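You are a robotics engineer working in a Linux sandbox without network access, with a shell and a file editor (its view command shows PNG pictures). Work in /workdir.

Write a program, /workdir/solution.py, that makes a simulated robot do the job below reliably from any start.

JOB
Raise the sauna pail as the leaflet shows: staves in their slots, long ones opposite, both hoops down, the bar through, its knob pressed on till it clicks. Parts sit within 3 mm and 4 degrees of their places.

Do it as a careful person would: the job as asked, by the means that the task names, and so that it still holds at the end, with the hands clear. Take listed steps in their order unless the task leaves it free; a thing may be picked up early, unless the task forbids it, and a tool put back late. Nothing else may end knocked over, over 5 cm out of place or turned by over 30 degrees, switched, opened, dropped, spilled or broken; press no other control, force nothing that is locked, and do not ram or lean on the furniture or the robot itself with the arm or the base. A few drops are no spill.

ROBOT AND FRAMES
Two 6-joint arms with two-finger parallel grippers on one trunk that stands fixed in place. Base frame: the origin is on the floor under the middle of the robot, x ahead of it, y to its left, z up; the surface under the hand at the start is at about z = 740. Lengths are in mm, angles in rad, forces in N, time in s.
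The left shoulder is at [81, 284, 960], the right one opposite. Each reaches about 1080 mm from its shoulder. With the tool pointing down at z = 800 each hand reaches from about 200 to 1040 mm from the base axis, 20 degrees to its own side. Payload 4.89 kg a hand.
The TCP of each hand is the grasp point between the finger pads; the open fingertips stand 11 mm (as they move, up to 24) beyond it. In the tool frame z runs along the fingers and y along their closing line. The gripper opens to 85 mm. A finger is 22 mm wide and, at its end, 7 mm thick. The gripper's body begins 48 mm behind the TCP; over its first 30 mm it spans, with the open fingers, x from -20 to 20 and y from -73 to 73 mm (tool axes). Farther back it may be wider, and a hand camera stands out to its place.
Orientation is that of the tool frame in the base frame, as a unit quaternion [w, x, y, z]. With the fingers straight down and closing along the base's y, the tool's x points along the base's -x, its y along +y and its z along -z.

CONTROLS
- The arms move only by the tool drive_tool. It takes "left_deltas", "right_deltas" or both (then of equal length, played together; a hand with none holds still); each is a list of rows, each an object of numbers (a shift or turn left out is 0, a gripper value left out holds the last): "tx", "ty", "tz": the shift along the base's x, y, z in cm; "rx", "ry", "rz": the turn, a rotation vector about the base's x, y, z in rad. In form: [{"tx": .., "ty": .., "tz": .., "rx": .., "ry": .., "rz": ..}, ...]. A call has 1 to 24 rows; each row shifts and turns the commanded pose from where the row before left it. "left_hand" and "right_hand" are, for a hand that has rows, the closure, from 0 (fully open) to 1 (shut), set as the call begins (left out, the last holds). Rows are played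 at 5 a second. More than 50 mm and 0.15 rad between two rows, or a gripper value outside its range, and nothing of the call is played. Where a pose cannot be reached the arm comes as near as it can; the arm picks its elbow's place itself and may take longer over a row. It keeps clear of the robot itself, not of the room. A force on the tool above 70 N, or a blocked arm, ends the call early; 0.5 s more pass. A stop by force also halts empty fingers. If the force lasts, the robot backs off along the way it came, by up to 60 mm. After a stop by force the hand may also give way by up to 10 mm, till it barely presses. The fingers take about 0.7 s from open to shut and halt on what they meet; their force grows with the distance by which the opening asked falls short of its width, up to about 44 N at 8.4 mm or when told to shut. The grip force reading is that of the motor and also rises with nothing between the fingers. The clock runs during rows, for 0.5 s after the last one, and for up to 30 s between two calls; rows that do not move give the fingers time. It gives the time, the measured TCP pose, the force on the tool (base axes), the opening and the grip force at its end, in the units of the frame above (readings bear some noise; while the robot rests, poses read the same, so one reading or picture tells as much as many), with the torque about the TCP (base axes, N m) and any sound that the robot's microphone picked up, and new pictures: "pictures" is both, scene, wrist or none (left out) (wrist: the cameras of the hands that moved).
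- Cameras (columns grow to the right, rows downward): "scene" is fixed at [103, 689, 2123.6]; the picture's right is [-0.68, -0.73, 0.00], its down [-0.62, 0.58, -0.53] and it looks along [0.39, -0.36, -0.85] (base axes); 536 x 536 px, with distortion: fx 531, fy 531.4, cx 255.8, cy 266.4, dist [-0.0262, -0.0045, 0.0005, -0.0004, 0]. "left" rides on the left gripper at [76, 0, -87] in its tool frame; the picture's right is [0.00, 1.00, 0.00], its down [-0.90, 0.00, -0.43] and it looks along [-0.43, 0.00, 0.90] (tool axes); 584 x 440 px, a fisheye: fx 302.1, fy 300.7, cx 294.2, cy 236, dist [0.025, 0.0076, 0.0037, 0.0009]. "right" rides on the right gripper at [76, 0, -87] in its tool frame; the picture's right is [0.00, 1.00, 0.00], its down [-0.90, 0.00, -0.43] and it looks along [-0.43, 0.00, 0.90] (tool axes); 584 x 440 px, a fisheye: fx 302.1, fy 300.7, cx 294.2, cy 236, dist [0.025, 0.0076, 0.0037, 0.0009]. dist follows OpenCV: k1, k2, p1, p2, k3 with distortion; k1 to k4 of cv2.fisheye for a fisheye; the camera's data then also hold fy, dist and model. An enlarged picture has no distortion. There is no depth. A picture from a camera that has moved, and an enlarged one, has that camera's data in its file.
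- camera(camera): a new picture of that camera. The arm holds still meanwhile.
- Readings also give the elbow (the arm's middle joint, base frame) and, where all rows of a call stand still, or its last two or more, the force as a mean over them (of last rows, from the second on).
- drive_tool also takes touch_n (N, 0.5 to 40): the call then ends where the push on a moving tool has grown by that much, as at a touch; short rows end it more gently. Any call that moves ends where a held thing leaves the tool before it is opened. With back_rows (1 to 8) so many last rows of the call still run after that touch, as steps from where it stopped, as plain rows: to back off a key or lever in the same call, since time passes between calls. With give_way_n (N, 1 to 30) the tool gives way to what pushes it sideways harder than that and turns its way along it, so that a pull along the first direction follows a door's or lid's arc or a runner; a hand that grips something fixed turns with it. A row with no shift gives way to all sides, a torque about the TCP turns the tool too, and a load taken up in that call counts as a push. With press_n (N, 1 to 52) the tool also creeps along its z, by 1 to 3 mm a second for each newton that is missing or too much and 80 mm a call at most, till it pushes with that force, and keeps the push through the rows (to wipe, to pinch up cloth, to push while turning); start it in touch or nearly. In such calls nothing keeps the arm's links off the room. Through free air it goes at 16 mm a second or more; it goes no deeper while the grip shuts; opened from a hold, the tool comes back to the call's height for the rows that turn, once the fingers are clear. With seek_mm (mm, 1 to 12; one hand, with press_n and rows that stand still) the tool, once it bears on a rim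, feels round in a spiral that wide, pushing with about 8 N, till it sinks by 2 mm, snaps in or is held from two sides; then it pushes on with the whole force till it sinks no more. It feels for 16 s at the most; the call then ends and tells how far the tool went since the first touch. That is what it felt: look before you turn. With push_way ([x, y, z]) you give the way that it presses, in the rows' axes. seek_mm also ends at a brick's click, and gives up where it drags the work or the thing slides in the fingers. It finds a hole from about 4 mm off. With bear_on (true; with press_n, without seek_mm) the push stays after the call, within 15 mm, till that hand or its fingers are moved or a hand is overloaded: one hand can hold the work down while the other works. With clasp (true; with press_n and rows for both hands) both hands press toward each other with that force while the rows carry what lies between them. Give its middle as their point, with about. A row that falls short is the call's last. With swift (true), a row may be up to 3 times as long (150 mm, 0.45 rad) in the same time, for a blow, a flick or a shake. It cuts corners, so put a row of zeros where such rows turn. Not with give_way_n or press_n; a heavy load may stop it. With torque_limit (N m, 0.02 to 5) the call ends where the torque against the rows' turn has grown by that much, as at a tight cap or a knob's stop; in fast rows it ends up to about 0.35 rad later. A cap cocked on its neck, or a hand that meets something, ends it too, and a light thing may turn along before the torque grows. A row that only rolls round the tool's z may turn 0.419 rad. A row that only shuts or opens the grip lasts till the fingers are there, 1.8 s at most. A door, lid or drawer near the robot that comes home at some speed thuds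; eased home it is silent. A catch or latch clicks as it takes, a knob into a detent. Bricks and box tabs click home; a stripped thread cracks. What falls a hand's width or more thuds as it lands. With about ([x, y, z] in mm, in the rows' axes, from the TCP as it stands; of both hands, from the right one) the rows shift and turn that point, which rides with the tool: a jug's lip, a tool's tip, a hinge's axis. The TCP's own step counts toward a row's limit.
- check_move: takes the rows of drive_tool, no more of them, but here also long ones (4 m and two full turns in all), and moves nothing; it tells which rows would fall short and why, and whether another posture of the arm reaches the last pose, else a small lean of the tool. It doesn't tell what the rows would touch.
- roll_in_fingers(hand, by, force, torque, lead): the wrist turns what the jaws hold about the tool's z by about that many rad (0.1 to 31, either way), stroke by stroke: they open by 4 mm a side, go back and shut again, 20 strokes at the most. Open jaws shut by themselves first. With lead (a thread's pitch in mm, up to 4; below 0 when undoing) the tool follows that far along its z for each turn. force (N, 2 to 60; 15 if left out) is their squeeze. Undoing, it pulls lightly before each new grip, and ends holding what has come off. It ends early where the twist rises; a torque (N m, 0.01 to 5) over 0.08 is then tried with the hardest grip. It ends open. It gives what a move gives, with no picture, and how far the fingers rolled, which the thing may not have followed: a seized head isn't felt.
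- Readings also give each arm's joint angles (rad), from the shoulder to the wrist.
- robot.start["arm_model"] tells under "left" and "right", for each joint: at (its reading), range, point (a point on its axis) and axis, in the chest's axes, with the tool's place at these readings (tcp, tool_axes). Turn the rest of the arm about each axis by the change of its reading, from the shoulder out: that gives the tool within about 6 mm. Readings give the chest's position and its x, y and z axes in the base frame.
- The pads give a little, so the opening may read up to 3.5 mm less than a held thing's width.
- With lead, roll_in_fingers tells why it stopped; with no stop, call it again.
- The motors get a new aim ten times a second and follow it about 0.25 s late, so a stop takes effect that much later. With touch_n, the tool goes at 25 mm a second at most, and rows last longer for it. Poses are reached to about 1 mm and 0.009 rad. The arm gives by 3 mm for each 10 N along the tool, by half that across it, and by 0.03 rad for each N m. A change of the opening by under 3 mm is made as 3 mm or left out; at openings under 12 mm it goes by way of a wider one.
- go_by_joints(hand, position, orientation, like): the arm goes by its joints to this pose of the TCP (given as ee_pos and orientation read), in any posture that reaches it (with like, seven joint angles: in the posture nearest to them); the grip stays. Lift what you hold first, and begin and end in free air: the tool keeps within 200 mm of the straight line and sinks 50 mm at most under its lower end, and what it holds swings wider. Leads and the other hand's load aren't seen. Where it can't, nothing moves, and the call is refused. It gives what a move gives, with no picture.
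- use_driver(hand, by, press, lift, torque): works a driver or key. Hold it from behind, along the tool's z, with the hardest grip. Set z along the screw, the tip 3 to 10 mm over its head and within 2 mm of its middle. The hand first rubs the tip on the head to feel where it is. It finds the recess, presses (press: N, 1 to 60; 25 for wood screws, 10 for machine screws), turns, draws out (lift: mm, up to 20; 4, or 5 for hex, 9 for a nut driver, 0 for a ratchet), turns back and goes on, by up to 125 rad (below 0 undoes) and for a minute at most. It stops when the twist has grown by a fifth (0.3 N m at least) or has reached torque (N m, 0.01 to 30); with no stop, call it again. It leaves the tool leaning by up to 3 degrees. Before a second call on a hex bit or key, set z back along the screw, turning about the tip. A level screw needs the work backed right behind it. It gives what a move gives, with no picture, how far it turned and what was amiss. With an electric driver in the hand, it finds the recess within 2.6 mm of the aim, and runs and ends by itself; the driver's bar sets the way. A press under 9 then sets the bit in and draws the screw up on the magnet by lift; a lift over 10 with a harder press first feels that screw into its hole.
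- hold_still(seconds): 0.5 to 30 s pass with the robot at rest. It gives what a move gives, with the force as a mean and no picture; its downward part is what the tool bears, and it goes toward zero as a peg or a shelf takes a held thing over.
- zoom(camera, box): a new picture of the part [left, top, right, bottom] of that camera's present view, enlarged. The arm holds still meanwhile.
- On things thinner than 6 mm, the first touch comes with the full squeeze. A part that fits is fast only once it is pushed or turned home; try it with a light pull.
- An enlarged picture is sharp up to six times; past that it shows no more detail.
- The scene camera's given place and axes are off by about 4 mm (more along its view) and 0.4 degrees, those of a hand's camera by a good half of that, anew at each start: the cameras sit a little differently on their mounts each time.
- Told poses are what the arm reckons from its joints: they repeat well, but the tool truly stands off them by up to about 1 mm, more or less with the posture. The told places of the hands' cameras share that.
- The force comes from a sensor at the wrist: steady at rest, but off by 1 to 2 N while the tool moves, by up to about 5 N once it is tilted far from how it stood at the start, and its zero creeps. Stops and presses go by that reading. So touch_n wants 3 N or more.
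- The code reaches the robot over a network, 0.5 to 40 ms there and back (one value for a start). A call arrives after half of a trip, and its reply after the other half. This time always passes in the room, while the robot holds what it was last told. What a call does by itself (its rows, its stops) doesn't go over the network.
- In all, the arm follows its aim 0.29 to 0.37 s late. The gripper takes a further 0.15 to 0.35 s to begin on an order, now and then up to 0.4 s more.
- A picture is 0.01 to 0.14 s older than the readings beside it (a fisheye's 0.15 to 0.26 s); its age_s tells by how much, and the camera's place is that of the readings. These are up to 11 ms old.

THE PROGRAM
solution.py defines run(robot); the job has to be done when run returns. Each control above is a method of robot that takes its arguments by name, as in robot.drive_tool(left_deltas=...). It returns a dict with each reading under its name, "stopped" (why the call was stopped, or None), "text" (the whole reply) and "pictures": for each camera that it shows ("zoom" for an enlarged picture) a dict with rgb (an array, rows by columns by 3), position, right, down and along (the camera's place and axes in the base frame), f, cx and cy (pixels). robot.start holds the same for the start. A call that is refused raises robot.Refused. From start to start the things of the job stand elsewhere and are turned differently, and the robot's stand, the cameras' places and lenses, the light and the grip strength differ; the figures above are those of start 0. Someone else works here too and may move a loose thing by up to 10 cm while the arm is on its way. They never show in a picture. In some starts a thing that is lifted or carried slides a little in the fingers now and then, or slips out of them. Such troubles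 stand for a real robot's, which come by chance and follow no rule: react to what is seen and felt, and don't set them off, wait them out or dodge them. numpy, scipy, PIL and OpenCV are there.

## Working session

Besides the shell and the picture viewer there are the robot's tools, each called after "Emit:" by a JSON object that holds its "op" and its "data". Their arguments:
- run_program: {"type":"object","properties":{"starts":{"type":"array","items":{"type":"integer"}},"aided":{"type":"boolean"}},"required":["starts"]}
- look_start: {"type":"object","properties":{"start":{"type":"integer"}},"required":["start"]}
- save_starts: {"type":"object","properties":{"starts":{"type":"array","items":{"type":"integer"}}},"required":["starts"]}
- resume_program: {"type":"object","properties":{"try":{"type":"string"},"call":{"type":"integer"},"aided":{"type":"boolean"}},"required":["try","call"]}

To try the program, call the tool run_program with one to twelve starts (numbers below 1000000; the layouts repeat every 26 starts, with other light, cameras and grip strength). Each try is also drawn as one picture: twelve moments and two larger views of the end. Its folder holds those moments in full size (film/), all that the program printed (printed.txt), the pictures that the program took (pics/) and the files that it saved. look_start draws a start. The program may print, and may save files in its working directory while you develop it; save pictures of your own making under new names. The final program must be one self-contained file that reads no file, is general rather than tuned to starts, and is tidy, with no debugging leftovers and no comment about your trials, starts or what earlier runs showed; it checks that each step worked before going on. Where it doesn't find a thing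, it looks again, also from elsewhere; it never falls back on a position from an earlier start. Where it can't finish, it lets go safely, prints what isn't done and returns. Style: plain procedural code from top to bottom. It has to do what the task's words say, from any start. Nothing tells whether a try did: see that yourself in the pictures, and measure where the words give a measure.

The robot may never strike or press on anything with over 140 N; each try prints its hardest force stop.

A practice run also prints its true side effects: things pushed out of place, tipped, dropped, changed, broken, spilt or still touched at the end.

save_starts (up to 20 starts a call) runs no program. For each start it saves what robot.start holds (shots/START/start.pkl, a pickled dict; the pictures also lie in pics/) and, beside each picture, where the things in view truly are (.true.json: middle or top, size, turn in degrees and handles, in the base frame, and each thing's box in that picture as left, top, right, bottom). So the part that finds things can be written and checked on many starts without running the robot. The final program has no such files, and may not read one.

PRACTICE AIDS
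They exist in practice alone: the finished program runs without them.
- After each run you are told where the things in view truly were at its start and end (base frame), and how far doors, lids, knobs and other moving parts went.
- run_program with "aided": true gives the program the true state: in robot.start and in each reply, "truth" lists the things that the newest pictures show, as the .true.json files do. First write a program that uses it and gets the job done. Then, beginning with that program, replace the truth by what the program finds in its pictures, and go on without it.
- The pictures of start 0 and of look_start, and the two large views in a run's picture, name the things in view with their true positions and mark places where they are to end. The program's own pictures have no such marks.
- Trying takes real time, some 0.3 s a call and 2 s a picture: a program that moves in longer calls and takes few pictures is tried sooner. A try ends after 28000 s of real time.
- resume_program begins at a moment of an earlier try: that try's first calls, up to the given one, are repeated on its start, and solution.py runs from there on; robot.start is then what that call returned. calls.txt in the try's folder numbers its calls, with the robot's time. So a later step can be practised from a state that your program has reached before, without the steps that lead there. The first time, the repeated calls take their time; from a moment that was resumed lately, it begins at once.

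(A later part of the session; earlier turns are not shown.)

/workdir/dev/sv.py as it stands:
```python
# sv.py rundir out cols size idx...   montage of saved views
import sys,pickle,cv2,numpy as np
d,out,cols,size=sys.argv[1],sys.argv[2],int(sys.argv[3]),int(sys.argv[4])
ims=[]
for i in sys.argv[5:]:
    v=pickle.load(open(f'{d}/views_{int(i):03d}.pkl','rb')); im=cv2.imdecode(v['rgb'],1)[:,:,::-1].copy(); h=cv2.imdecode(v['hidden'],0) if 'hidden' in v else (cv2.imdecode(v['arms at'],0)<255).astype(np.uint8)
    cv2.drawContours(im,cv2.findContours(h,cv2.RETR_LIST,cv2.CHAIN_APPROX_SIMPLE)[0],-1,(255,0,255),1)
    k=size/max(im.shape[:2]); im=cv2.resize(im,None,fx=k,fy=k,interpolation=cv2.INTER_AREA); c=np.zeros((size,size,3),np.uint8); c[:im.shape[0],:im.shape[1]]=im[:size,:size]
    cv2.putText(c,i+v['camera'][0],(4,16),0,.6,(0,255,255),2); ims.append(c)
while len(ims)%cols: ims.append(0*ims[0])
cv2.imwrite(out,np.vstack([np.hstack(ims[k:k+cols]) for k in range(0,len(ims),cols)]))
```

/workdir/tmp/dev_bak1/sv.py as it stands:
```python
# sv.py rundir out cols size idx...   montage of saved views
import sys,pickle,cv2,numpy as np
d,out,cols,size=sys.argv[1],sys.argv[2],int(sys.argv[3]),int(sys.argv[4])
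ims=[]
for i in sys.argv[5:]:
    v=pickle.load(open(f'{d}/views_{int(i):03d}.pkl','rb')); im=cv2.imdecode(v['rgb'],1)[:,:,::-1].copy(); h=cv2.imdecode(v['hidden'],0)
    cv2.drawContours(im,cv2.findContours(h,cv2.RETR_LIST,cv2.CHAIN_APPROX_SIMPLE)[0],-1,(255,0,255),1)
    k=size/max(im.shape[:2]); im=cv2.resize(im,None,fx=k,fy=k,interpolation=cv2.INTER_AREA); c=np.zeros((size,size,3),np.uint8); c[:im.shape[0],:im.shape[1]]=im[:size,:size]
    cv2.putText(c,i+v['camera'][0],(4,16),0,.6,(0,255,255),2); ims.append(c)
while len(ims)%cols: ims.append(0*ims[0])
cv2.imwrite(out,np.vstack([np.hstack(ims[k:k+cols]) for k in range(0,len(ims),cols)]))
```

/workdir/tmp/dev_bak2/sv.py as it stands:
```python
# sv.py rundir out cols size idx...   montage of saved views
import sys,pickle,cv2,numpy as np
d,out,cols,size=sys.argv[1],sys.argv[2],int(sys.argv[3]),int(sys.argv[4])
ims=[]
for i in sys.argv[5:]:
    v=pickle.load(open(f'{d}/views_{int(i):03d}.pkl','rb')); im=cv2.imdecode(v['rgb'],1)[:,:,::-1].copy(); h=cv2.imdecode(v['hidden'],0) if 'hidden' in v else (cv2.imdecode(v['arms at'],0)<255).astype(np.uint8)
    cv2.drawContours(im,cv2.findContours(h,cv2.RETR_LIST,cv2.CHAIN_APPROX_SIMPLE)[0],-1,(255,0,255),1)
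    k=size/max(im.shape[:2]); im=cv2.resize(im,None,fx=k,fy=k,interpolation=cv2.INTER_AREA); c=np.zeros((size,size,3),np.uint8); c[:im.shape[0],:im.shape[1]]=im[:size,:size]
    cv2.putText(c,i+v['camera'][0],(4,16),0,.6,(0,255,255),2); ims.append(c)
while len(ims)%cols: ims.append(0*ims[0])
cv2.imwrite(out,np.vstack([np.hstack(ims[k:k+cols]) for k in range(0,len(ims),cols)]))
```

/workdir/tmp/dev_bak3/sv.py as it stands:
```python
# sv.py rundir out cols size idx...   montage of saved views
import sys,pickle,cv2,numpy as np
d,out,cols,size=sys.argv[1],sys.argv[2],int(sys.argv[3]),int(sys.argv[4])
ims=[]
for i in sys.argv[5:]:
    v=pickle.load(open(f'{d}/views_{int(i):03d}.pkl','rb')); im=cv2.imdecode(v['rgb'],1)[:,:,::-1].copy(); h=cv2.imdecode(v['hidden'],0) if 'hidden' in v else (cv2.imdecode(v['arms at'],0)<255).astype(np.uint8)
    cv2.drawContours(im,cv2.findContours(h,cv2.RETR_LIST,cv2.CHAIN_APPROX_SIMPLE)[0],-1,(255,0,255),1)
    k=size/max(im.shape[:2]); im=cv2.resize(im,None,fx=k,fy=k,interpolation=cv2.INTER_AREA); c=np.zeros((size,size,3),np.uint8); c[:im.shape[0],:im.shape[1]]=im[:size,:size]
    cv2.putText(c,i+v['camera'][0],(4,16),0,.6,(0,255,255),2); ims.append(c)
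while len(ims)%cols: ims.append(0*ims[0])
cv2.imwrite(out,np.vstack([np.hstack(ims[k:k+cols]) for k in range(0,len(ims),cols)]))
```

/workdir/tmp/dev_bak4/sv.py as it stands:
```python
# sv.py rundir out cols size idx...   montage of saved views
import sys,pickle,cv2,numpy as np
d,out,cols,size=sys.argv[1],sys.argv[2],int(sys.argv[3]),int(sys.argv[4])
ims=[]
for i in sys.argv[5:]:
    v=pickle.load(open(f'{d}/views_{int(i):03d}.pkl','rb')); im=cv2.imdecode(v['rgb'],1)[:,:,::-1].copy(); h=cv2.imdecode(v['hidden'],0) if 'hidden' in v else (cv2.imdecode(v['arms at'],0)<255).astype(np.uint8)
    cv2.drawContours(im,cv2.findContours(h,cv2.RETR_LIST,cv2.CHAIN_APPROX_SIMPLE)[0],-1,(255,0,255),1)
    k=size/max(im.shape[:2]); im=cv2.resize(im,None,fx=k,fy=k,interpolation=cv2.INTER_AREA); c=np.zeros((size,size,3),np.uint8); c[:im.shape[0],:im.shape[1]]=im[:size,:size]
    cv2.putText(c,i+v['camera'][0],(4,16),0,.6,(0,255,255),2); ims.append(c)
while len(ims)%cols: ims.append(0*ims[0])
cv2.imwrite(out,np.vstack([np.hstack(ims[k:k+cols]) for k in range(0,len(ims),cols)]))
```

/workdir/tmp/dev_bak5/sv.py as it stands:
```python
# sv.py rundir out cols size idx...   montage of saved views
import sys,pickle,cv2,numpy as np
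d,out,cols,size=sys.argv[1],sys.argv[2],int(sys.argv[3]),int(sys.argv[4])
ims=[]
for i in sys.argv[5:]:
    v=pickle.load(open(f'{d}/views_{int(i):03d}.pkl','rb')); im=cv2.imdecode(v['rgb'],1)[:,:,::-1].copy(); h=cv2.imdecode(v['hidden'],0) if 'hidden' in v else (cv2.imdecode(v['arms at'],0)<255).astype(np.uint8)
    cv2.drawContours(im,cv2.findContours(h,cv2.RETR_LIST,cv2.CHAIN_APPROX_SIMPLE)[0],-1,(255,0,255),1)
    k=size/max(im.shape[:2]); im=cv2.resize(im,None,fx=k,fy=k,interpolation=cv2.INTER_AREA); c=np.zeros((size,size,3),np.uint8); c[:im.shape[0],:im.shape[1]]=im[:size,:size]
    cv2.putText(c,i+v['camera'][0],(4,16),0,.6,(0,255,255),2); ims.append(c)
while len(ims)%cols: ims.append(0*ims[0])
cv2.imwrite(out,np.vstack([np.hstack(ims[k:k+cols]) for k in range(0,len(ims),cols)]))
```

```bash
cd /workdir/dev; cat p6_things.py
```

```text
# ---------------------------------------------------------------- finding the other things
EDGE_DATA = ("points", "tangents", "normals", "shares")


def round_corners(profile):
    return np.concatenate([radius * heading(np.arange(16) * np.pi / 8) + z * EZ for radius, z in profile])


def rims(circles, count):
    """A model of circular edges, each given by radius, height and the ways its wall and its flat face look."""
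    out = heading(np.arange(count) * 2 * np.pi / count)
    points = np.concatenate([radius * out + z * EZ for radius, z, _, _ in circles])
    normals = np.concatenate([np.stack([wall * out, 0 * out + flat * EZ], 1) for _, _, wall, flat in circles])
    return {"planes": [], "corners": points, "points": points, "normals": normals, "shares": np.ones(len(points)),
            "tangents": np.tile(np.cross(EZ, out), (len(circles), 1))}


def hoop_model(inner, outer, height):
    return rims([(inner, 0, -1, -1), (inner, height, -1, 1), (outer, 0, 1, -1), (outer, height, 1, 1)], 72)


def slot_model():
    points, tangents = slot_edges([np.eye(4)])
    return {"planes": [], "corners": points, "points": points, "tangents": tangents, "shares": np.full(len(points), 2.0),
            "normals": np.stack([np.cross(EZ, tangents), 0 * tangents + EZ], 1)}


def bar_model():
    shaft = [(BAR_RADIUS, 0), (BAR_RADIUS, BAR_LENGTH - 2), (BAR_RADIUS - 2, BAR_LENGTH)]
    head = [(HEAD_RADIUS - 3, 0), (HEAD_RADIUS, -3), (HEAD_RADIUS, 3 - HEAD_LENGTH), (HEAD_RADIUS - 3, -HEAD_LENGTH)]
    return solid([round_corners(shaft), round_corners(head)], 5.0)


def knob_model():
    body = round_corners([(KNOB_RADIUS, 0), (KNOB_RADIUS, KNOB_LENGTH - 3), (KNOB_RADIUS - 3, KNOB_LENGTH)])
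    return joined([(solid([body], 3.0), np.eye(4)), (rims([(MOUTH_RADIUS, 0, -1, -1)], 16), np.eye(4))])


def far_end(model, z):
    """The model with only its edges beyond z, and turning about its origin when it is fitted."""
    return {**model, **{key: model[key][model["points"][:, 2] > z] for key in EDGE_DATA}, "pivot": np.zeros(3)}


MODELS = {"bar": bar_model(), "knob": knob_model(), **{name: hoop_model(*size) for name, size in HOOP_SIZES.items()}}
PARTS = {**STAVES, **MODELS}
TIP = far_end(MODELS["bar"], BAR_LENGTH - 65)
BORE = rims([(HOLE_RADIUS, -7, -1, -1), (HOLE_RADIUS, 3.8, -1, 1)], 16), pose_of(HOLE_HEIGHT * EZ, axes_from(EX, EY))
EAR = far_end(joined([(STAVES["long"], np.eye(4)), BORE]), HOLE_HEIGHT - 25)
SLOT = slot_model()
STANDING = {kind: far_end(STAVES[kind], 4) for kind in STAVES}
WALL = solid([round_corners([(LOWER_RADIUS - 1.5, 0), (LOWER_RADIUS - 1.5, STEP), (UPPER_RADIUS - 3, TOP["short"])])], 50.0)
MAP_STEP = 2.0


def middle_of(kind):
    corners = PARTS[kind]["corners"]
    return (corners.min(0) + corners.max(0)) / 2


def surroundings(kind, T, margin):
    """Points all round a part at pose T, to enlarge a picture to."""
    corners = PARTS[kind]["corners"]
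    return (apply(T, corners)[:, None] + margin * np.vstack([np.eye(3), -np.eye(3)])).reshape(-1, 3)


def dark_wood(rgb):
    red = rgb[..., 0].astype(np.float32)
    return np.clip((red - 1.15 * rgb[..., 1] - 2) / 12, 0, 1) * np.clip((185 - red) / 30, 0, 1) * (rgb[..., 1] < 0.6 * red + 6)


def light_wood(rgb):
    return np.clip((wood_tint(rgb) - 0.2) / 0.1, 0, 1) * np.clip((rgb[..., 0] - np.float32(150)) / 25, 0, 1)


def bench_top(rgb):
    return np.clip((rgb[..., 1] - np.float32(1.02) * np.maximum(rgb[..., 0], rgb[..., 2] * np.float32(0.95))) / 3, 0, 1)


def paper(rgb):
    return ((warmth(rgb) < 0.22) & (rgb.min(-1) > 135)).astype(np.float32)


def holes(rgb):
    red = rgb[..., 0].astype(np.float32)
    wood = cv2.morphologyEx(red, cv2.MORPH_CLOSE, np.ones((21, 21)))
    return np.clip(2.5 * (wood - red) / (wood + 20) - 0.7, 0, 1)


def mosaic(views, feature, points, least=1):
    """The mean of a feature over the views that show each of the points, as if there were at least so many."""
    total, count = np.zeros((2,) + points.shape[:-1], np.float32)
    for view in views:
        uv = project(view, points)
        seen = in_sight(view, points, uv)
        total += seen * sample(feature(view["rgb"]).astype(np.float32), uv)
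        count += seen
    return total / np.maximum(count, least)


def matches(values, points, wanted, unwanted, angles, most):
    """The best places, as score and pose, for a pattern: values high at the wanted spots, low at the unwanted."""
    half = int(length(np.vstack([wanted, unwanted])).max() / MAP_STEP) + 2
    best, turn = np.full(values.shape, -1, np.float32), np.zeros(values.shape)
    for angle in angles:
        kernel = np.zeros((2 * half + 1,) * 2, np.float32)
        for spots, weight in ((wanted, 1), (unwanted, -1)):
            spots = np.asarray(spots)[:, :2] @ rotation(angle * EZ)[:2, :2].T
            np.add.at(kernel, cells(spots / MAP_STEP + half, len(kernel)), weight / len(spots))
        scores = cv2.filter2D(values, -1, cv2.GaussianBlur(kernel, (0, 0), 0.6), borderType=cv2.BORDER_CONSTANT)
        turn, best = np.where(scores > best, angle, turn), np.maximum(scores, best)
    found = []
    for _ in range(most):
        spot = np.unravel_index(best.argmax(), best.shape)
        found.append((float(best[spot]), pose_of(points[spot], rotation(turn[spot] * EZ))))
        best[length(points - points[spot]) < max(30, half * MAP_STEP)] = -1
    return found


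def level_spots(xs, ys):
    return np.stack(grid(xs, ys, [0]), -1)


def circle(*radii):
    return np.concatenate([radius * heading(np.arange(96) * np.pi / 48) for radius in radii])


def area(centre, half, z):
    return level_grid(centre[:2] - half, centre[:2] + half, z, MAP_STEP)


def find_fixed(views):
    """Enters the bench's outline and what stands fast on it: base, cleats and racks."""
    base, half = world["base"], np.array([460, 760])
    centre = base[:3, 3] + 90 * EX
    points = area(centre, half, TABLE)
    green = cv2.morphologyEx((mosaic(views, bench_top, points) > 0.5).astype(np.uint8), cv2.MORPH_OPEN, np.ones((9, 9)))
    labels, sizes = cv2.connectedComponentsWithStats(green)[1:3]
    world["bench"] = cv2.convexHull(points[(green > 0) & (sizes[labels, 4] > 3000)][:, :2].astype(np.float32))

    fixed = [box(base @ turned(k * np.pi / 12 * EZ), (-BASE_RADIUS, -13, -40), (BASE_RADIUS, 13, 0)) for k in range(12)]
    cleat = level_spots([102, 106, 110], np.arange(-18, 19, 4)) - 12 * EZ
    frames = [base @ turned(k * PITCH * EZ) for k in range(SLOTS)]
    wood = mosaic(views, light_wood, apply(np.array(frames), cleat)).mean(1)
    fixed += [box(T, (90, -23, -40), (115, 23, -12)) for T in frames[wood.reshape(4, -1).sum(0).argmax()::4]]

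    points = area(centre, half, TABLE + RACK_HEIGHT)
    slots = np.concatenate([level_spots([-1, 1], [-7, 0, 7]) + spot for spot in level_spots([-30, 30], [-99, -33, 33, 99])])
    beside = np.concatenate([slots + way for way in (10 * EX, -10 * EX, 22 * EY, -22 * EY)])
    racks = matches(mosaic(views, holes, points), points, slots, beside, np.arange(90) * np.pi / 90, 2)
    world["racks"], top, pitches = [], level_spots(np.arange(-42, 43, 7), np.arange(-122, 123, 7)), np.arange(-2, 3)
    for places in (T @ shift(y=66 * pitches) for score, T in racks if score > 0.25):
        bare = mosaic(views, bench_top, apply(places, top)).mean(1) + 0.01 * np.abs(pitches)
        world["racks"].append(box(places[bare.argmin()], (-51, -131, -40), (51, 131, 0)))
    world["fixed"] = fixed + world["racks"]
    trace("fixed", [round(s, 2) for s, R in racks], [R[:3, 3] - base[:3, 3] for R, _ in world["racks"]])  #DEV


def find_easel(views):
    """Enters the easel that bears the leaflet, by the sheet's lower edge."""
    points, along = area(world["base"][:3, 3] + 90 * EX, np.array([460, 760]), TABLE), np.arange(-200, 201, 10)
    score, T = matches(mosaic(views, paper, points), points, level_spots([3, 7, 14, 25], along),
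                       np.vstack([level_spots([-3, -8], along), level_spots([3, 7, 14], [-228, -222, 222, 228])]),
                       np.radians(np.arange(-40, 41, 1.0)), 1)[0]
    if score > 0.3:
        world["easel"] = [box(T @ turned(np.pi / 6 * EY), (0, -216, -20), (100, 216, 302)),
                          box(T, (110, -216, 0), (300, 216, 180))]
    trace("easel", round(score, 2), T[:3, 3] - world["base"][:3, 3], T[1, 0])  #DEV


def level_guesses(name, views, centre, half):
    """Poses in which a hoop, the bar or the knob may lie level in this area."""
    if name in HOOP_SIZES:
        inner, outer, height = HOOP_SIZES[name]
        points = area(centre, half, TABLE + 0.7 * height)
        ring, beside = circle((inner + outer) / 2), circle(inner - 11, outer + 11)
        found = matches(mosaic(views, dark_wood, points), points, ring, beside, [0], 2)
        return [shift(z=-0.7 * height) @ T for score, T in found if score > 0.15]
    if name == "bar":
        points, along = area(centre, half, TABLE + 18), np.arange(-80, 101, 4)
        wanted = np.vstack([level_spots(along, [-3, 3]), level_spots([-97, -94, -91], np.arange(-9, 10, 2))])
        unwanted = np.vstack([level_spots(along, [-13, 13]), level_spots([-110, 109], np.arange(-9, 10, 1.5))])
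        found = matches(mosaic(views, dark_wood, points), points, wanted, unwanted, np.arange(120) * np.pi / 60, 2)
        return [T @ pose_of([-85, 0, z], axes_from(EX, EY)) for score, T in found for z in (3, -8) if score > 0.25]
    found = []
    for level in (TABLE, TABLE + RACK_HEIGHT):
        points = area(centre, half, level + 14)
        found += matches(mosaic(views, dark_wood, points), points, circle(4, 8, 10), circle(21, 25), [0], 5)
    if "bar" in world["things"]:
        found = [(score, T) for score, T in found if depth_in(MODELS["bar"], world["things"]["bar"], T[:3, 3]) < -12]
    least = max([0.3] + [score - 0.15 for score, _ in found])
    attitudes = [np.eye(3), np.diag([1.0, -1, -1])] + [axes_from(way, EZ) for way in heading(np.arange(12) * np.pi / 6)]
    return [pose_of(T[:3, 3] + ((KNOB_LENGTH / 2 if R[2, 2] else KNOB_RADIUS) - 14) * EZ, R) @ shift(z=-KNOB_LENGTH / 2)
            for score, T in found for R in attitudes if score > least]


def fallen_guesses(name, views, centre, radius):
    """Poses, at any height and slant, in which a hoop or the bar follows what the views agree on as dark wood."""
    step, chance = 5.0, np.random.default_rng(0)
    points = np.stack([level_grid(centre[:2] - radius - 40, centre[:2] + radius + 40, z, step)
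                       for z in np.arange(TABLE, TABLE + 270, step)], 2)
    dark = mosaic(views, dark_wood, points, 2) ** 2
    dark = np.pad(gaussian_filter(dark, 0.8) - gaussian_filter(dark, (3, 3, 0.8)), 1)
    if name == "bar":
        spine, attitudes = np.linspace(3 - HEAD_LENGTH, BAR_LENGTH - 3, 24)[:, None] * EZ, ATTITUDES
    else:
        spine, attitudes = circle(HOOP_SIZES[name][0] + 2)[::4] + middle_of(name), ATTITUDES[ATTITUDES[:, 2, 2] > 0]

    def scores(poses):
        index = np.rint((apply(poses, spine) - points[0, 0, 0]) / step).astype(int) + 1
        return dark.ravel()[np.ravel_multi_index(np.moveaxis(index, -1, 0), dark.shape, mode="clip")].mean(-1)

    seeds = points.reshape(-1, 3)[np.argsort(-dark[1:-1, 1:-1, 1:-1], axis=None)[:1500]]
    found = []
    for seed in chance.choice(seeds, 60):
        R = rotation(chance.normal(0, 0.1, 3)) @ chance.choice(attitudes, 2500)
        poses = pose_of(seed - (R @ chance.choice(spine, 2500)[..., None])[..., 0], R)
        for spread in (5, 4, 3, 2, 1):
            best = poses[scores(poses).argmax()] @ pose_of(middle_of(name))
            x = spread * chance.normal(0, [1, 1, 1, 0.012, 0.012, 0.012], (250, 6)) * (np.arange(250) > 0)[:, None]
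            poses = best @ pose_of(x[:, :3], rotation(x[:, 3:])) @ pose_of(-middle_of(name))
        found.append((scores(poses).max(), poses[scores(poses).argmax()]))
    guesses = []
    for _, T in sorted(found, key=lambda guess: -guess[0]):
        if all(length((T - other)[:3, 3]) > 8 for other in guesses):
            guesses.append(T)
    if name == "bar":
        guesses = [T @ turned(angle * EX, middle_of(name)) for T in guesses for angle in (0, np.pi)]
    return guesses[:8]


def find_thing(name, views, guesses):
    """Grade and pose of a hoop, the bar or the knob as the views show it near one of the guesses."""
    model, fits = MODELS[name], [(0.0, 0.0, None)]
    staves = world["staves"] + [standing_stave(slot, kind) for slot, kind in world["placed"].items()]
    spread = (6, 6, 6, 0.04, 0.04, 0.001) if name in HOOP_SIZES else (6, 6, 6, 0.15, 0.15, 0.001)
    for T in guesses:
        covers = [(STAVES[stave["kind"]], stave["pose"]) for stave in staves
                  if length((stave["pose"] - T)[:3, 3]) < (150 if name == "knob" else 300)]
        T, grade = fit_model(model, T, showing(views, apply(T, model["corners"])), (5, 3, 1.8, 1.2), 0, spread, covers)
        afloat = abs(apply(T, model["corners"])[:, 2].min() - TABLE) * (name != "bar")
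        fits.append((grade - 0.01 * min(afloat, 12), grade, T))
    _, grade, T = max(fits, key=lambda fit: fit[0])
    trace("thing", name, round(grade, 2), None if T is None else (T[:3, 3], T[:3, 2]), np.sort([f[1] for f in fits])[::-1][:4], views[0].get("n"))  #DEV
    return grade, T
```

```bash
cd /workdir/dev; cat env.py load.py st.py; cat ed.py
```

```text
for f in ('p0_head','p1_kin','p2_move','p3_cam','p4_fit','load'): exec(open(f'/workdir/dev/{f}.py').read())
import os,time
for f in ('p5_find','p6_things','p7_plan','p8_stave','p9_rest'):
    if os.path.exists(f'/workdir/dev/{f}.py'): exec(open(f'/workdir/dev/{f}.py').read())
VERB=[True]
def trace(*a):
    if VERB[0]: print(*a)
world['mount']={}
for h in HANDS: arms[h]={'root':np.array([60,420*SIDE[h],960.]),'load':np.zeros((0,4)),'width':85.}
import glob, pickle, json, sys
sys.path.insert(0,'/workdir/dev')
from mont import mont
np.set_printoptions(precision=2, suppress=True, linewidth=220)
def load_view(f):
    v=pickle.load(open(f,'rb')); v['rgb']=cv2.imdecode(v['rgb'],1); 
    if 'hidden' in v:
        a=dict(arms); arms.update({h:dict(arms[h],**v['arms'][h]) for h in HANDS}); v['arms at']=arm_depths(v); arms.update(a)
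    else: v['arms at']=cv2.imdecode(v['arms at'],0)
    v['hidden']=(v['arms at']<255).astype(np.uint8); return v
def load_views(d,idx=None):
    fs=sorted(glob.glob(d+'/views_*.pkl'))
    return [load_view(f) for f in (fs if idx is None else [d+'/views_%03d.pkl'%i for i in idx])]
def truth(s):
    T={}
    for c in ('scene','left','right'):
        for t in json.load(open(f'/workdir/shots/{s%26}/pics/000_{c}.true.json'))['things']: T[tuple(t['centre'])]=t
    return list(T.values())
def shown(v,mask=True):
    im=v['rgb'][:,:,::-1].copy()
    if mask: cv2.drawContours(im,cv2.findContours(v['hidden'],cv2.RETR_LIST,cv2.CHAIN_APPROX_SIMPLE)[0],-1,(255,0,255),1)
    return im
SV=[0,1,2,4,7,9,14,15,19,23]
def load_run(s,calib=True):
    d=f'/workdir/runs/010_start{s}'; w,tags=pickle.load(open(d+'/world.pkl','rb')); V=load_views(d)
    world.clear(); world.update(w); world['mount']={}
    if calib and os.path.exists(d+'/calib.pkl'): world.update(pickle.load(open(d+'/calib.pkl','rb')))
    return V,tags
def ortho(V,low,high,z,step,T=None,best=False):
    P=level_grid(low,high,z,step)
    if T is not None: P=apply(T,P.reshape(-1,3)).reshape(P.shape)
    acc=np.zeros(P.shape,np.float32); W=np.zeros(P.shape[:2],np.float32)
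    for v in V:
        uv=project(v,P); c=camera_pose(v); ok=in_picture(v,uv)&(sample(v['hidden'],uv)==0)&((P-c[:3,3])@c[:3,2]>30)
        w=ok*(unit(c[:3,3]-P)[...,2]**(200 if best else 4)+1e-30)
        acc+=w[...,None]*sample(v['rgb'],uv); W+=w
    return (acc/(W[...,None]+1e-37))[::-1,::-1,::-1].astype(np.uint8).copy()
def ticks(im,low,high,step,every=20):
    for x in range(int(np.ceil(low[0]/every))*every,int(high[0]),every):
        r=im.shape[0]-1-int(round((x-low[0])/step)); cv2.putText(im,str(x),(0,r+4),0,.35,(255,255,255))
        for y in range(int(np.ceil(low[1]/every))*every,int(high[1]),every):
            c=im.shape[1]-1-int(round((y-low[1])/step)); cv2.circle(im,(c,r),1,(255,255,0),-1); cv2.putText(im,str(y),(c-10,10),0,.35,(255,255,255))
    return im
def draw(im,v,model,T,col,cre=0):
    p,t,w,rim=visible_edges(model,T,camera_pose(v)[:3,3],cre)
    for a,b in zip(project(v,p-2*t),project(v,p+2*t)): cv2.line(im,tuple(np.clip(a*16,-1e5,1e5).astype(int)),tuple(np.clip(b*16,-1e5,1e5).astype(int)),col,1,cv2.LINE_AA,4)
def tiles(V,tags):
    G={}
    for v,g in zip(V,tags):
        if g[0]=='survey': G.setdefault(g[1:3],(g[3],[]))[1].append(v)
    return list(G.values())
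def crop(v,c,items,r=80,size=380,cre=1):
    u=project(v,c); k=size/(2*r*scale_of(v,c)); w=dict(v)
    w['focal']=v['focal']*k; w['centre']=(v['centre']-u)*k+size/2
    im=cv2.warpAffine(v['rgb'][:,:,::-1],np.array([[k,0,size/2-k*u[0]],[0,k,size/2-k*u[1]]]),(size,size),flags=cv2.INTER_CUBIC)
    for m,T,col in items: draw(im,w,m,T,col,cre)
    return im
def load_state(d,n=None):
    fs=sorted(glob.glob(d+'/state_*.pkl')); f=fs[-1] if n is None else d+'/state_%04d.pkl'%n
    w,a,nv=pickle.load(open(f,'rb')); world.clear(); world.update(w); arms.update(a); return nv
import sys,re,glob,numpy as np
for d in sorted(glob.glob('/workdir/runs/'+sys.argv[1]+'_start*'),key=lambda d:int(d.split('start')[-1])):
    L=open(d+'/log.txt').read().split('\n')
    c=lambda w:sum(w in l for l in L)
    gr=[float(re.search(r'(?:short|long) ([\d.]+)',l).group(1)) for l in L if re.search(r'\] held .*(short|long)',l)]
    print(d.split('/')[-1],L[-2][:18],'picks',c('] pick '),'parks',c('] park '),'meets',c('] meet '),'seats',c(' seat '),'looks',c('] look '),'surveys',c('] survey'),'notready',c('not ready'),'other',c('other grasp'),'heldgrade min/med',min(gr,default=0),np.median(gr))
    for i,l in enumerate(L):
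        if 'TROUBLE' in l or 'travel failed' in l or 'TEXT' in l and len(sys.argv)>2: print('    ',i+1,l[:200])
import re
def sub(f,a,b,n=1):
    s=open('/workdir/dev/'+f).read()
    assert s.count(a)>=1,(f,a[:60])
    assert n==0 or s.count(a)==n,(f,a[:60],s.count(a))
    open('/workdir/dev/'+f,'w').write(s.replace(a,b))
def func(f,name,new):
    s=open('/workdir/dev/'+f).read()
    m=re.search(r'^def '+name+r'\(.*?(?=^\S|\Z)',s.split('\0')[0][0:],re.S|re.M) if False else None
    i=s.index('\ndef '+name+'(')+1 if not s.startswith('def '+name+'(') else 0
    m=re.compile(r'\n\n\n(?=\S)').search(s,i)
    j=m.start() if m else len(s.rstrip('\n'))
    open('/workdir/dev/'+f,'w').write(s[:i]+new.strip('\n')+s[j:])
```

```bash
cd /workdir; grep -n "thing bar\|DROP\|TROUBLE" runs/023_start39/log.txt | head -12 | cut -c1-220; python3 dev/sv.py runs/023_start39 tmp/a.png 3 420 83 84 85 140 141 142; ls runs/023_start39/state*
```

```text
9:[1132.7|1142|   2] DROPPED wide (-20, 60, 0)
10:[1132.7|1142|   2] TROUBLE the part slipped out of the left hand
22:[1185.1|1210|   4] DROPPED wide (-110, -40, 0)
23:[1185.1|1210|   4] TROUBLE the part slipped out of the left hand
53:[1297.2|1349|   8] DROPPED narrow (-45, -10, 0)
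54:[1297.2|1349|   8] TROUBLE the part slipped out of the right hand
66:[1350.6|1417|  11] DROPPED narrow (15, -120, 0)
67:[1350.6|1417|  11] TROUBLE the part slipped out of the left hand
91:[1458.8|1533|  16] thing bar 0.79 (array([585.11, 150.39, 760.54]), array([ 0., -1.,  0.])) [0.79 0.79 0.71 0.42] 77
97:[1481.0|1559|  17] DROPPED bar (-40, -150, 70)
98:[1481.0|1559|  17] TROUBLE the part slipped out of the left hand
100:[1490.3|1569|  17] thing bar 0.49 (array([879.33, 230.  , 756.91]), array([-0.  ,  1.  ,  0.01])) [0.49 0.47 0.42 0.34] 83
runs/023_start39/state_0747.pkl
runs/023_start39/state_0771.pkl
runs/023_start39/state_0779.pkl
runs/023_start39/state_0810.pkl
runs/023_start39/state_0818.pkl
runs/023_start39/state_0863.pkl
runs/023_start39/state_0886.pkl
runs/023_start39/state_0894.pkl
runs/023_start39/state_0925.pkl
runs/023_start39/state_0933.pkl
runs/023_start39/state_0975.pkl
runs/023_start39/state_1010.pkl
runs/023_start39/state_1237.pkl
runs/023_start39/state_1495.pkl
runs/023_start39/state_1677.pkl
runs/023_start39/state_1934.pkl
runs/023_start39/state_2160.pkl
runs/023_start39/state_2417.pkl
runs/023_start39/state_2600.pkl
```

View /workdir/tmp/a.png

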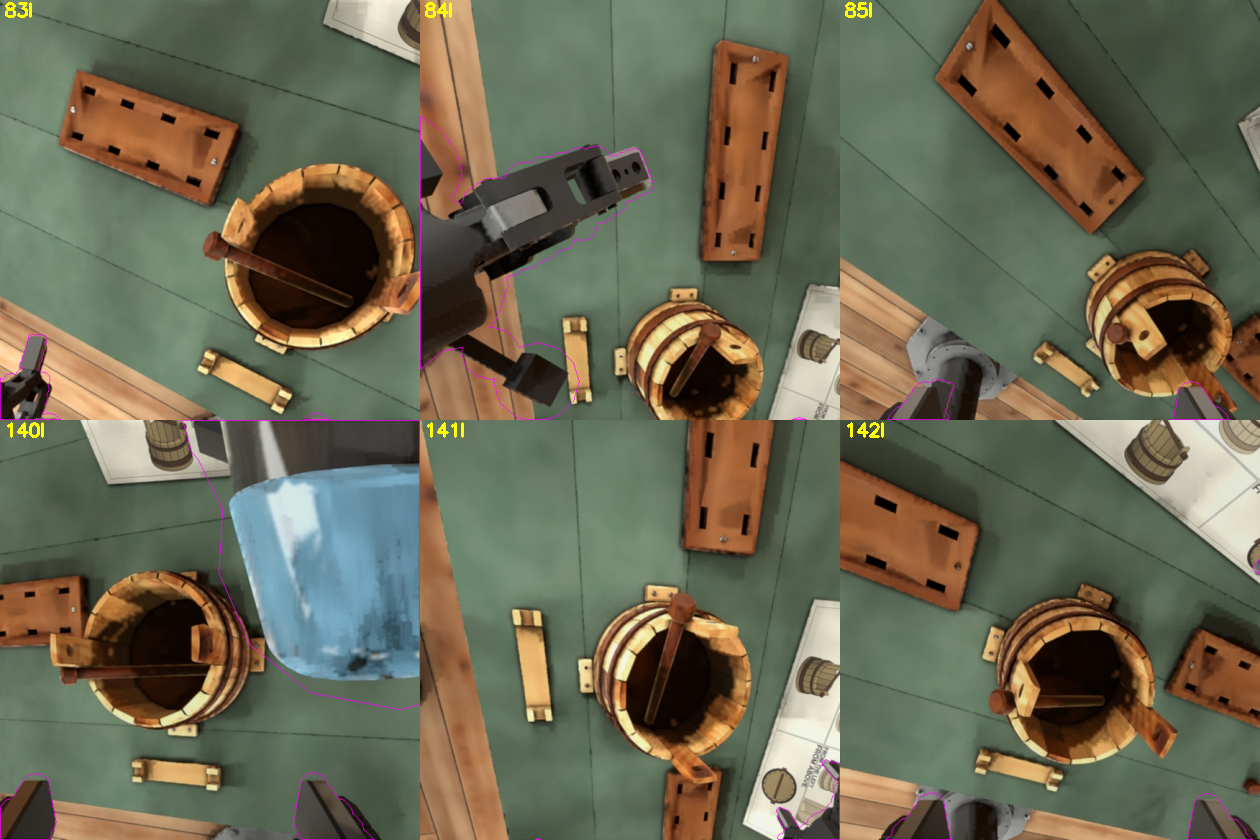

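```bash
cd /workdir/dev; cat p5_find.py
```

```text
# ---------------------------------------------------------------- models of the parts
def solid(pieces, spacing):
    """A body of convex pieces, each given by its corners: its planes and points along its edges."""
    planes = [np.unique(ConvexHull(corners).equations.round(4), axis=0) for corners in pieces]
    edges = []
    for corners, faces in zip(pieces, planes):
        on = np.abs(corners @ faces[:, :3].T + faces[:, 3]) < 0.05
        for a, b in itertools.combinations(range(len(faces)), 2):
            ends = corners[on[:, a] & on[:, b]]
            if len(ends) == 2:
                points, tangents = outline(ends, spacing, closed=False)
                share = length(ends[1] - ends[0]) / len(points) / spacing
                edges += [(p, t, faces[[a, b], :3], share) for p, t in zip(points, tangents)]
    points, tangents, normals, shares = map(np.array, zip(*edges))
    beside = points[:, None] + 0.3 * normals - 0.05 * unit(normals[:, ::-1] - normals)
    buried = np.any([(beside @ faces[:, :3].T + faces[:, 3] < 0.01).all(2).any(1) for faces in planes], 0)
    return {"planes": planes, "corners": np.concatenate(pieces), "points": points[~buried],
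            "tangents": tangents[~buried], "normals": normals[~buried], "shares": shares[~buried]}


def stave_section(radius, z):
    """Corners of a stave's cross-section where its outer face has this radius."""
    outer = [(radius - SLOT_RADIUS, 0, z)]
    outer += [(0.9813 * radius - SLOT_RADIUS, side * (0.1953 * radius - 0.27), z) for side in (-1, 1)]
    return outer + [(-7, side * 14.77, z) for side in (-1, 1)]


def stave_model(top, spacing):
    tenon = [(a * x, b * y, z) for x, y, z in ((4, 9.75, 0), (4, 9.75, 2.5 - TENON), (2.5, 8.25, -TENON))
             for a in (-1, 1) for b in (-1, 1)]
    lower = stave_section(91, 0) + stave_section(91, STEP)
    upper = stave_section(88, STEP) + stave_section(88, top - 8)[:3] + stave_section(83, top)
    model = solid([np.array(piece, float) for piece in (tenon, lower, upper)], spacing)
    model["shares"] *= np.where(np.abs(model["tangents"][:, 2]) < 0.9, 2, 1) * np.where(model["points"][:, 2] < 0, 1.5, 1)
    return model


def joined(parts):
    """One model of several, each given with its pose."""
    whole = {"planes": [faces @ invert(T) for model, T in parts for faces in model["planes"]],
             "shares": np.concatenate([model["shares"] for model, _ in parts])}
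    for key in ("corners", "points"):
        whole[key] = np.concatenate([apply(T, model[key]) for model, T in parts])
    for key in ("tangents", "normals"):
        whole[key] = np.concatenate([model[key] @ T[:3, :3].T for model, T in parts])
    return whole


def depth_in(model, T, points):
    """How deep points lie inside the model at pose T; negative outside."""
    local = apply(invert(T), points)
    return np.max([-(local @ faces[:, :3].T + faces[:, 3]).max(-1) for faces in model["planes"]], 0)


def blocked(model, points, ways, margin=0.0):
    """Which rays, from points along ways in the model's frame, come within the margin of it."""
    hit = np.zeros(len(points), bool)
    for faces in model["planes"]:
        rate = ways @ faces[:, :3].T + 1e-9
        t = (margin - points @ faces[:, :3].T - faces[:, 3]) / rate
        hit |= np.where(rate < 0, t, 0).max(1) < np.where(rate > 0, t, np.inf).min(1)
    return hit


def visible_edges(model, T, eye, creases=0.0):
    """Points, tangents and weights of the edges seen from eye, and which are on the outline.

    The tangents run so that the body lies towards the normals that edge_hits gives.
    """
    sight = unit(apply(invert(T), eye) - model["points"])
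    facing = (model["normals"] * sight[:, None]).sum(2)
    rim = facing.min(1) <= 0
    sharp = (facing.min(1) > 0.2) & ((model["normals"][:, 0] * model["normals"][:, 1]).sum(1) < 0.9)
    k = np.flatnonzero((facing.max(1) > 0) & (rim | (sharp & (creases > 0))))
    outward = unit(model["normals"][k].sum(1))
    clear = ~blocked(model, model["points"][k] + 0.3 * outward, sight[k])
    k, outward = k[clear], outward[clear]
    tangents = model["tangents"][k]
    across = np.cross(sight[k], tangents)
    tangents = tangents * np.sign((across * outward).sum(1))[:, None]
    weights = model["shares"][k] * length(across) * np.where(rim[k], 1, creases)
    return apply(T, model["points"][k]), tangents @ T[:3, :3].T, weights, rim[k]


def fit_model(model, T, views, reaches, sign=1, spread=(6, 6, 6, 0.1, 0.1, 0.15), covers=()):
    """Moves a model onto the edges in the views. Gives its pose and the share of its outline found.

    Edges are sought within each of the reaches in turn; covers are models with poses that may hide them.
    """
    pivot = pose_of(model.get("pivot", (model["corners"].min(0) + model["corners"].max(0)) / 2))
    for reach in reaches:
        hits, unseen = [], 0.0
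        for view in views:
            eye, scale = camera_pose(view)[:3, 3], scale_of(view, (T @ pivot)[:3, 3])
            points, tangents, weights, rim = visible_edges(model, T, eye, 0.5 * (reach < 2))
            uv = project(view, points)
            shown = in_sight(view, points, uv, 5)
            for cover, pose in covers:
                shown &= ~blocked(cover, apply(invert(pose), points), (eye - points) @ pose[:3, :3], 1.0)
            unseen += weights[rim & ~shown].sum()
            if shown.sum() > 5:
                found, normal, firm = edge_hits(view, points[shown], tangents[shown], reach * scale + 1, sign * rim[shown])
                local = apply(invert(T @ pivot), points[shown])
                hits.append((view, local, found, normal, scale, weights[shown], firm, rim[shown]))
        if not hits:
            return T, 0.0

        def misses(x):
            moved = T @ pivot @ nudge(x)
            return np.concatenate([((project(view, apply(moved, local)) - found) * normal).sum(1) / scale
                                   for view, local, found, normal, scale, *_ in hits])

        weights, firm, rim = (np.concatenate([hit[k] for hit in hits]) for k in (5, 6, 7))
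        x = solve(misses, weights * firm / reach, np.zeros(6), np.array(spread, float), 0.8 * reach)
        miss, T = misses(x), T @ pivot @ nudge(x) @ invert(pivot)
    met = weights * firm / (1 + miss ** 2)
    missed = (weights - met) * np.where(rim, 1, 0.15)
    return T, met.sum() / (met.sum() + missed.sum() + 0.3 * unseen)


def showing(views, points, most=5):
    """The views that show most of these points, and from nearest."""
    shares = [in_picture(view, project(view, points), 5).mean() for view in views]
    order = sorted(range(len(views)), key=lambda k: length(camera_pose(views[k])[:3, 3] - points.mean(0)) / 400 - shares[k])
    return [views[k] for k in order if shares[k] > 0.5][:most]


STAVES = {kind: stave_model(top, 5.0) for kind, top in TOP.items()}
ROUGH_STAVES = {kind: stave_model(top, 9.0) for kind, top in TOP.items()}
FLIPS = ((1, 1, 1), (-1, -1, 1), (1, -1, -1), (-1, 1, -1))


def stave_middle(kind):
    return np.array([0, 0, (TOP[kind] - TENON) / 2])


# ---------------------------------------------------------------- finding staves
PLAN_LEVEL, PLAN_STEP, PLAN_TURNS = TABLE + 15, 1.25, 48


def warmth(rgb):
    """Near zero on the bench's top and on paper, above 0.3 on wood."""
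    rgb = rgb.astype(np.float32) + 15
    return np.log(rgb[..., 0] / rgb[..., 2])


def wood_tint(rgb):
    """The warmth, taken for that of wood where the picture is too bright to show it."""
    return np.maximum(warmth(rgb), np.float32(0.3) * (rgb[..., 0] > 250))


def plan_view(view, centre, radius):
    """The view laid flat on the bench, with the strength of its edges in 16 directions."""
    low = np.round(centre[:2]) - 5 * (radius // 5)
    points = level_grid(low, low + 10 * (radius // 5), PLAN_LEVEL, PLAN_STEP)
    uv = project(view, points)
    seen = in_sight(view, points, uv)
    blur = max(0.5, 0.45 * PLAN_STEP * scale_of(view, centre))
    rgb = sample(cv2.GaussianBlur(view["rgb"], (0, 0), blur), uv)
    shades = np.dstack([np.log(rgb[..., 0].astype(np.float32) + 15), 0.6 * warmth(rgb)])
    slopes = [cv2.Sobel(shades, -1, dx, 1 - dx) * seen[..., None] for dx in (0, 1)]
    plan = {"view": view, "eye": camera_pose(view)[:3, 3], "low": low, "seen": seen, "rgb": rgb, "slopes": slopes}
    edges = [cv2.dilate(edge_strength(plan, k * np.pi / 8), np.ones((3, 3))) for k in range(16)]
    plan["edges"] = (100 * np.where(seen, edges, 0.45)).astype(np.uint8)
    return plan


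def edge_strength(plan, angle):
    """From 0 to 1 where the plan gets lighter or warmer in this direction."""
    c, s = float(np.cos(angle)), float(np.sin(angle))
    dx, dy = plan["slopes"]
    rise = cv2.addWeighted(dx, c, dy, s, 0) - 0.8 * np.abs(cv2.addWeighted(dy, c, dx, -s, 0))
    return np.sqrt(np.clip(np.maximum(rise[..., 0], rise[..., 1]) - 0.08, 0, 1))


def plan_spots(plan, points):
    """Row and column of the plan at which points appear."""
    eye = plan["eye"]
    flat = eye[:2] + (points[..., :2] - eye[:2]) * ((eye[2] - PLAN_LEVEL) / (eye[2] - points[..., 2:]))
    return (flat - plan["low"]) / PLAN_STEP


def cells(spots, size):
    index = np.clip(np.rint(spots).astype(int), 0, size - 1)
    return index[..., 0], index[..., 1]


def strip_maps(plan):
    """For each direction, how much the plan looks like a strip of light wood that runs this way.

    Each map is turned so that its strips run down the rows, and has a quarter of the rows.
    """
    size = len(plan["seen"])
    wood = np.clip((wood_tint(plan["rgb"]) - 0.1) / 0.15, 0, 1) * np.clip(plan["rgb"][..., 0] / np.float32(170), 0.6, 1)
    maps = []
    for angle in np.arange(PLAN_TURNS) * np.pi / PLAN_TURNS:
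        layers = np.dstack([edge_strength(plan, angle + np.pi / 2), edge_strength(plan, angle - np.pi / 2), wood])
        turn = cv2.getRotationMatrix2D(2 * ((size - 1) / 2,), -np.degrees(angle), 1)
        layers = cv2.dilate(cv2.warpAffine(layers, turn, (size, size)), np.ones((1, 2)))
        layers = cv2.blur(cv2.resize(layers, (size, size // 4), interpolation=cv2.INTER_AREA), (1, 13))
        maps.append(np.max([np.minimum(np.roll(layers[..., 0], half, 1), np.roll(layers[..., 1], -half, 1))
                            * cv2.blur(layers[..., 2], (2 * half - 5, 1)) * (1 if half > 11 else 0.8)
                            for half in range(5, 18)], 0))
    return np.array(maps, np.float16)


def strip_score(plan, middles, ways):
    """The strip maps' values for axes through middles along ways; NaN where the plan doesn't show them."""
    size = len(plan["seen"])
    spots = plan_spots(plan, middles)
    way = plan_spots(plan, middles + ways) - spots
    k = np.rint(np.arctan2(way[..., 1], way[..., 0]) * PLAN_TURNS / np.pi).astype(int) % PLAN_TURNS
    c, s, d = np.cos(k * np.pi / PLAN_TURNS), np.sin(k * np.pi / PLAN_TURNS), spots - (size - 1) / 2
    rows, columns = cells(np.stack([c * d[..., 0] + s * d[..., 1], c * d[..., 1] - s * d[..., 0]], -1) + (size - 1) / 2, size)
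    return np.where(plan["seen"][cells(spots, size)], plan["strips"][k, rows // 4, columns].astype(float), np.nan)


def strip_axes(plans):
    """Axes in space, as merit, point and direction, along which the plans agree on a strip of wood."""
    found = []
    height, slope = grid(np.arange(TABLE + 7, TABLE + 62, 3), np.tan(np.radians(np.arange(-32, 33, 4))))
    possible = height - 30 * np.abs(slope) > TABLE + 6
    height, slope = height[possible], slope[possible]
    for plan in plans:
        middle, peaks = (len(plan["seen"]) - 1) / 2, []
        strips = np.array([cv2.blur(layer.astype(np.float32), (3, 3)) for layer in plan["strips"]])
        nearby = np.array([cv2.dilate(layer, np.ones((9, 7))) for layer in strips])
        for k, row, column in zip(*np.nonzero((strips == nearby) & (strips > 0.25))):
            R = rotation(EZ * k * np.pi / PLAN_TURNS)
            spot = R[:2, :2] @ [4 * row + 1.5 - middle, column - middle] + middle
            peaks.append((strips[k, row, column], np.append(plan["low"] + PLAN_STEP * spot, PLAN_LEVEL), R[:, 0]))
        for _, spot, way in distinct_axes(peaks, 0.94, 80):
            ray = (spot - plan["eye"]) / (PLAN_LEVEL - plan["eye"][2])
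            middles = plan["eye"] + (height - plan["eye"][2])[:, None] * ray
            ways = unit(way + slope[:, None] * ray)
            trio = middles + np.array([-15, 0, 15])[:, None, None] * ways
            scores = np.array([strip_score(other, trio, ways).mean(0) for other in plans])
            count = np.isfinite(scores).sum(0)
            merit = np.nansum(scores, 0) / (count + 0.3) * (count > 1) - 0.001 * (height - TABLE) - 0.1 * np.abs(slope)
            best = merit.argmax()
            found.append((merit[best], middles[best], ways[best]))
    return distinct_axes([axis for axis in found if axis[0] > 0.22], 0.99, 90)


def distinct_axes(axes, alike, most):
    """The best of the axes (merit, point, direction), leaving out those that repeat a better one."""
    kept = []
    for merit, point, way in sorted(axes, key=lambda axis: -axis[0]):
        if kept:
            points, ways = (np.array([axis[k] for axis in kept]) for k in (1, 2))
            along = ((point - points) * ways).sum(1)
            aside = length(point - points - along[:, None] * ways)
            if ((np.abs(ways @ way) > alike) & (np.abs(along) < 50) & (aside < 6)).any():
                continue
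        kept.append((merit, point, way))
        if len(kept) == most:
            break
    return kept


def outline_score(model, T, shifts, plans):
    """Mean strength of the plans' edges under the model's outline, for each shift of its pose T."""
    total, weight = 0.0, 0.0
    for plan in plans:
        points, tangents, weights, _ = visible_edges(model, T, plan["eye"])
        way = plan_spots(plan, points + tangents) - plan_spots(plan, points)
        k = np.rint(np.arctan2(-way[:, 0], way[:, 1]) * 8 / np.pi).astype(int) % 16
        spots = plan_spots(plan, points + shifts[:, None])
        total, weight = total + plan["edges"][(k, *cells(spots, len(plan["seen"])))] @ weights, weight + weights.sum()
    return total / weight / 100


def lying_guesses(middle, attitudes, plans):
    """For each kind, the best pose of a stave that lies through middle in one of the attitudes, with its score."""
    way = attitudes[0][:, 2]
    shifts = np.arange(-80, 81, 2.0)[:, None] * way

    def scored(kind, R):
        T = pose_of(middle - R @ stave_middle(kind), R)
        scores = outline_score(ROUGH_STAVES[kind], T, shifts, plans)
        return scores.max(), kind, pose_of(shifts[scores.argmax()]) @ T

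    R = max((scored("short", R) for R in attitudes), key=lambda guess: guess[0])[2][:3, :3]
    return [max((scored(kind, R @ np.diag(signs)) for signs in FLIPS), key=lambda guess: guess[0]) for kind in TOP]


def standing_guesses(plans):
    """Poses of staves that stand on end, with their scores."""
    size = len(plans[0]["seen"]) * PLAN_STEP
    feet = level_grid(plans[0]["low"], plans[0]["low"] + size, 0, 3.0).reshape(-1, 3)
    feet = feet[length((feet - world["base"][:3, 3])[:, :2]) > BASE_RADIUS + 10]
    woods = [np.where(plan["seen"], wood_tint(plan["rgb"]) > 0.2, 0.6) for plan in plans]
    for z in TABLE + np.array([115, 95, 75, 55, 35]):
        spots = [cells(plan_spots(plan, feet + z * EZ), len(wood)) for plan, wood in zip(plans, woods)]
        feet = feet[np.mean([wood[spot] for wood, spot in zip(woods, spots)], 0) > 0.8]
    guesses = []
    for turn, up, lift in itertools.product(np.arange(12) * np.pi / 12, (1, -1), (0, 7) if len(feet) else ()):
        R = rotation(EZ * turn) @ np.diag([1, up, up])
        for part in np.array_split(feet, len(feet) // 150 + 1):
            middle = part.mean(0)
            T = pose_of(middle + (TABLE + lift + (TENON + TOP["short"]) / 2) * EZ - R @ stave_middle("short"), R)
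            scores = outline_score(ROUGH_STAVES["short"], T, part - middle, plans)
            guesses.append((scores.max(), "short", pose_of(part[scores.argmax()] - middle) @ T))
    return sorted((guess for guess in guesses if guess[0] > 0.55), key=lambda guess: -guess[0])[:12]


def stave_core(stave):
    """Points spread over the stave's middle plane."""
    return apply(stave["pose"], np.stack(grid([-1.5], [-11, 0, 11], np.arange(5, TOP[stave["kind"]] - 4, 7)), -1))


def stave_centre(stave):
    return apply(stave["pose"], stave_middle(stave["kind"]))


def clash(a, b):
    """Whether two staves would take up the same room."""
    return (length(stave_centre(a) - stave_centre(b)) < 190
            and (depth_in(STAVES[a["kind"]], a["pose"], stave_core(b)) > -1).sum() > 3)


def fitted_stave(kind, T, views, known):
    """The stave that the views show near the pose T, with a grade from 0 to 1."""
    views = showing(views, apply(T, STAVES[kind]["corners"]))
    covers = [(STAVES[other["kind"]], other["pose"]) for other in known if length(stave_centre(other) - T[:3, 3]) < 260]
    T, grade = fit_model(ROUGH_STAVES[kind], T, views[:4], (4, 2.5), covers=covers)
    if grade > 0.4:
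        T, grade = max((fit_model(STAVES[kind], T @ np.diag(signs + (1,)), views, (2.2, 1.5), covers=covers)
                        for signs in FLIPS[:2]), key=lambda fit: fit[1])
    stave = {"kind": kind, "pose": T}
    core = stave_core(stave)
    spots = [(view, project(view, core)) for view in views]
    colours = np.concatenate([sample(view["rgb"], uv)[in_sight(view, core, uv)] for view, uv in spots] + [np.zeros((1, 3))])
    wooden = np.clip(5 * (wood_tint(colours) > 0.15).mean() - 3.6, 0, 1) * np.clip(np.percentile(colours[:, 0], 80) / 60 - 1.3, 0, 1)
    stave["grade"] = grade * wooden * (len(views) > 1) * has_room(stave)
    return stave


def from_edge(point):
    """How far inside the bench's outline a point lies."""
    return cv2.pointPolygonTest(world["bench"], (float(point[0]), float(point[1])), True)


def has_room(stave):
    """Whether a stave can be there: on the bench and not inside anything fixed."""
    core = stave_core(stave)
    standing = [part for slot, kind in world["placed"].items() for part in stave_boxes(standing_stave(slot, kind))]
    inside = box_gaps(np.hstack([core, np.zeros((len(core), 1))]), world["fixed"] + world["easel"] + standing, 1.0) < -1
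    return from_edge(core.mean(0)) > -25 and inside.mean() < 0.15 and TABLE - 3 < core[:, 2].min() < TABLE + 60


def as_long(stave):
    """Poses of a long stave of which only as much shows as of this short one."""
    middle = pose_of(stave_middle("short"))
    return [stave["pose"] @ middle @ np.diag(signs + (1,)) @ invert(middle) @ shift(z=z)
            for signs in FLIPS[::3] for z in (0, TOP["short"] - TOP["long"]) if stave["kind"] == "short"]


def find_staves(views, centre, radius, more_views=()):
    """The staves that the views show within the radius round centre."""
    plans = [plan_view(view, centre, radius + 55) for view in views]
    for plan in plans:
        plan["strips"] = strip_maps(plan)
    staves, doubtful = [], []

    def best_fit(guesses):
        least = max(0.55, max(guess[0] for guess in guesses) - 0.12)
        fits = [fitted_stave(kind, T, [*views, *more_views], []) for score, kind, T in guesses
                if score >= least and has_room({"kind": kind, "pose": shift(z=3) @ T})]
        return max(fits + [{"grade": 0}], key=lambda fit: fit["grade"])

    def weigh(guesses):
        stave = best_fit(guesses)
        if 0.35 < stave["grade"] < 0.85:
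            again = lying_guesses(stave_centre(stave), [stave["pose"][:3, :3]], plans)
            stave = max(stave, best_fit(again), key=lambda fit: fit["grade"])
        (staves if stave["grade"] > 0.75 and not any(clash(other, stave) for other in staves) else doubtful).append(stave)

    def taken(point, way):
        return any(depth_in(STAVES[other["kind"]], other["pose"], point) > -10
                   and abs(way @ other["pose"][:3, 2]) > 0.85 for other in staves)

    for guess in standing_guesses(plans):
        if not taken(apply(guess[2], stave_middle("short")), EZ):
            weigh([guess])
    rolls = rotation(np.radians([0, -22, 22, -50, 50, -75, 75, 90])[:, None] * EZ)
    for _, point, way in strip_axes(plans):
        if not taken(point, way):
            weigh(lying_guesses(point, axes_from(way, np.cross(EZ, way)) @ rolls, plans))
    for stave in sorted(doubtful, key=lambda fit: -fit["grade"]):
        if stave["grade"] > 0.35 and not any(clash(other, stave) for other in staves):
            guesses = [(stave["kind"], stave["pose"])] + [("long", T) for T in as_long(stave) if has_room({"kind": "long", "pose": T})]
            stave = max((fitted_stave(kind, T, [*views, *more_views], staves) for kind, T in guesses),
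                        key=lambda fit: fit["grade"] + 0.07 * (fit["kind"] == "long"))
            if stave["grade"] > 0.5 and not any(clash(other, stave) for other in staves):
                staves.append(stave)
    return staves
```

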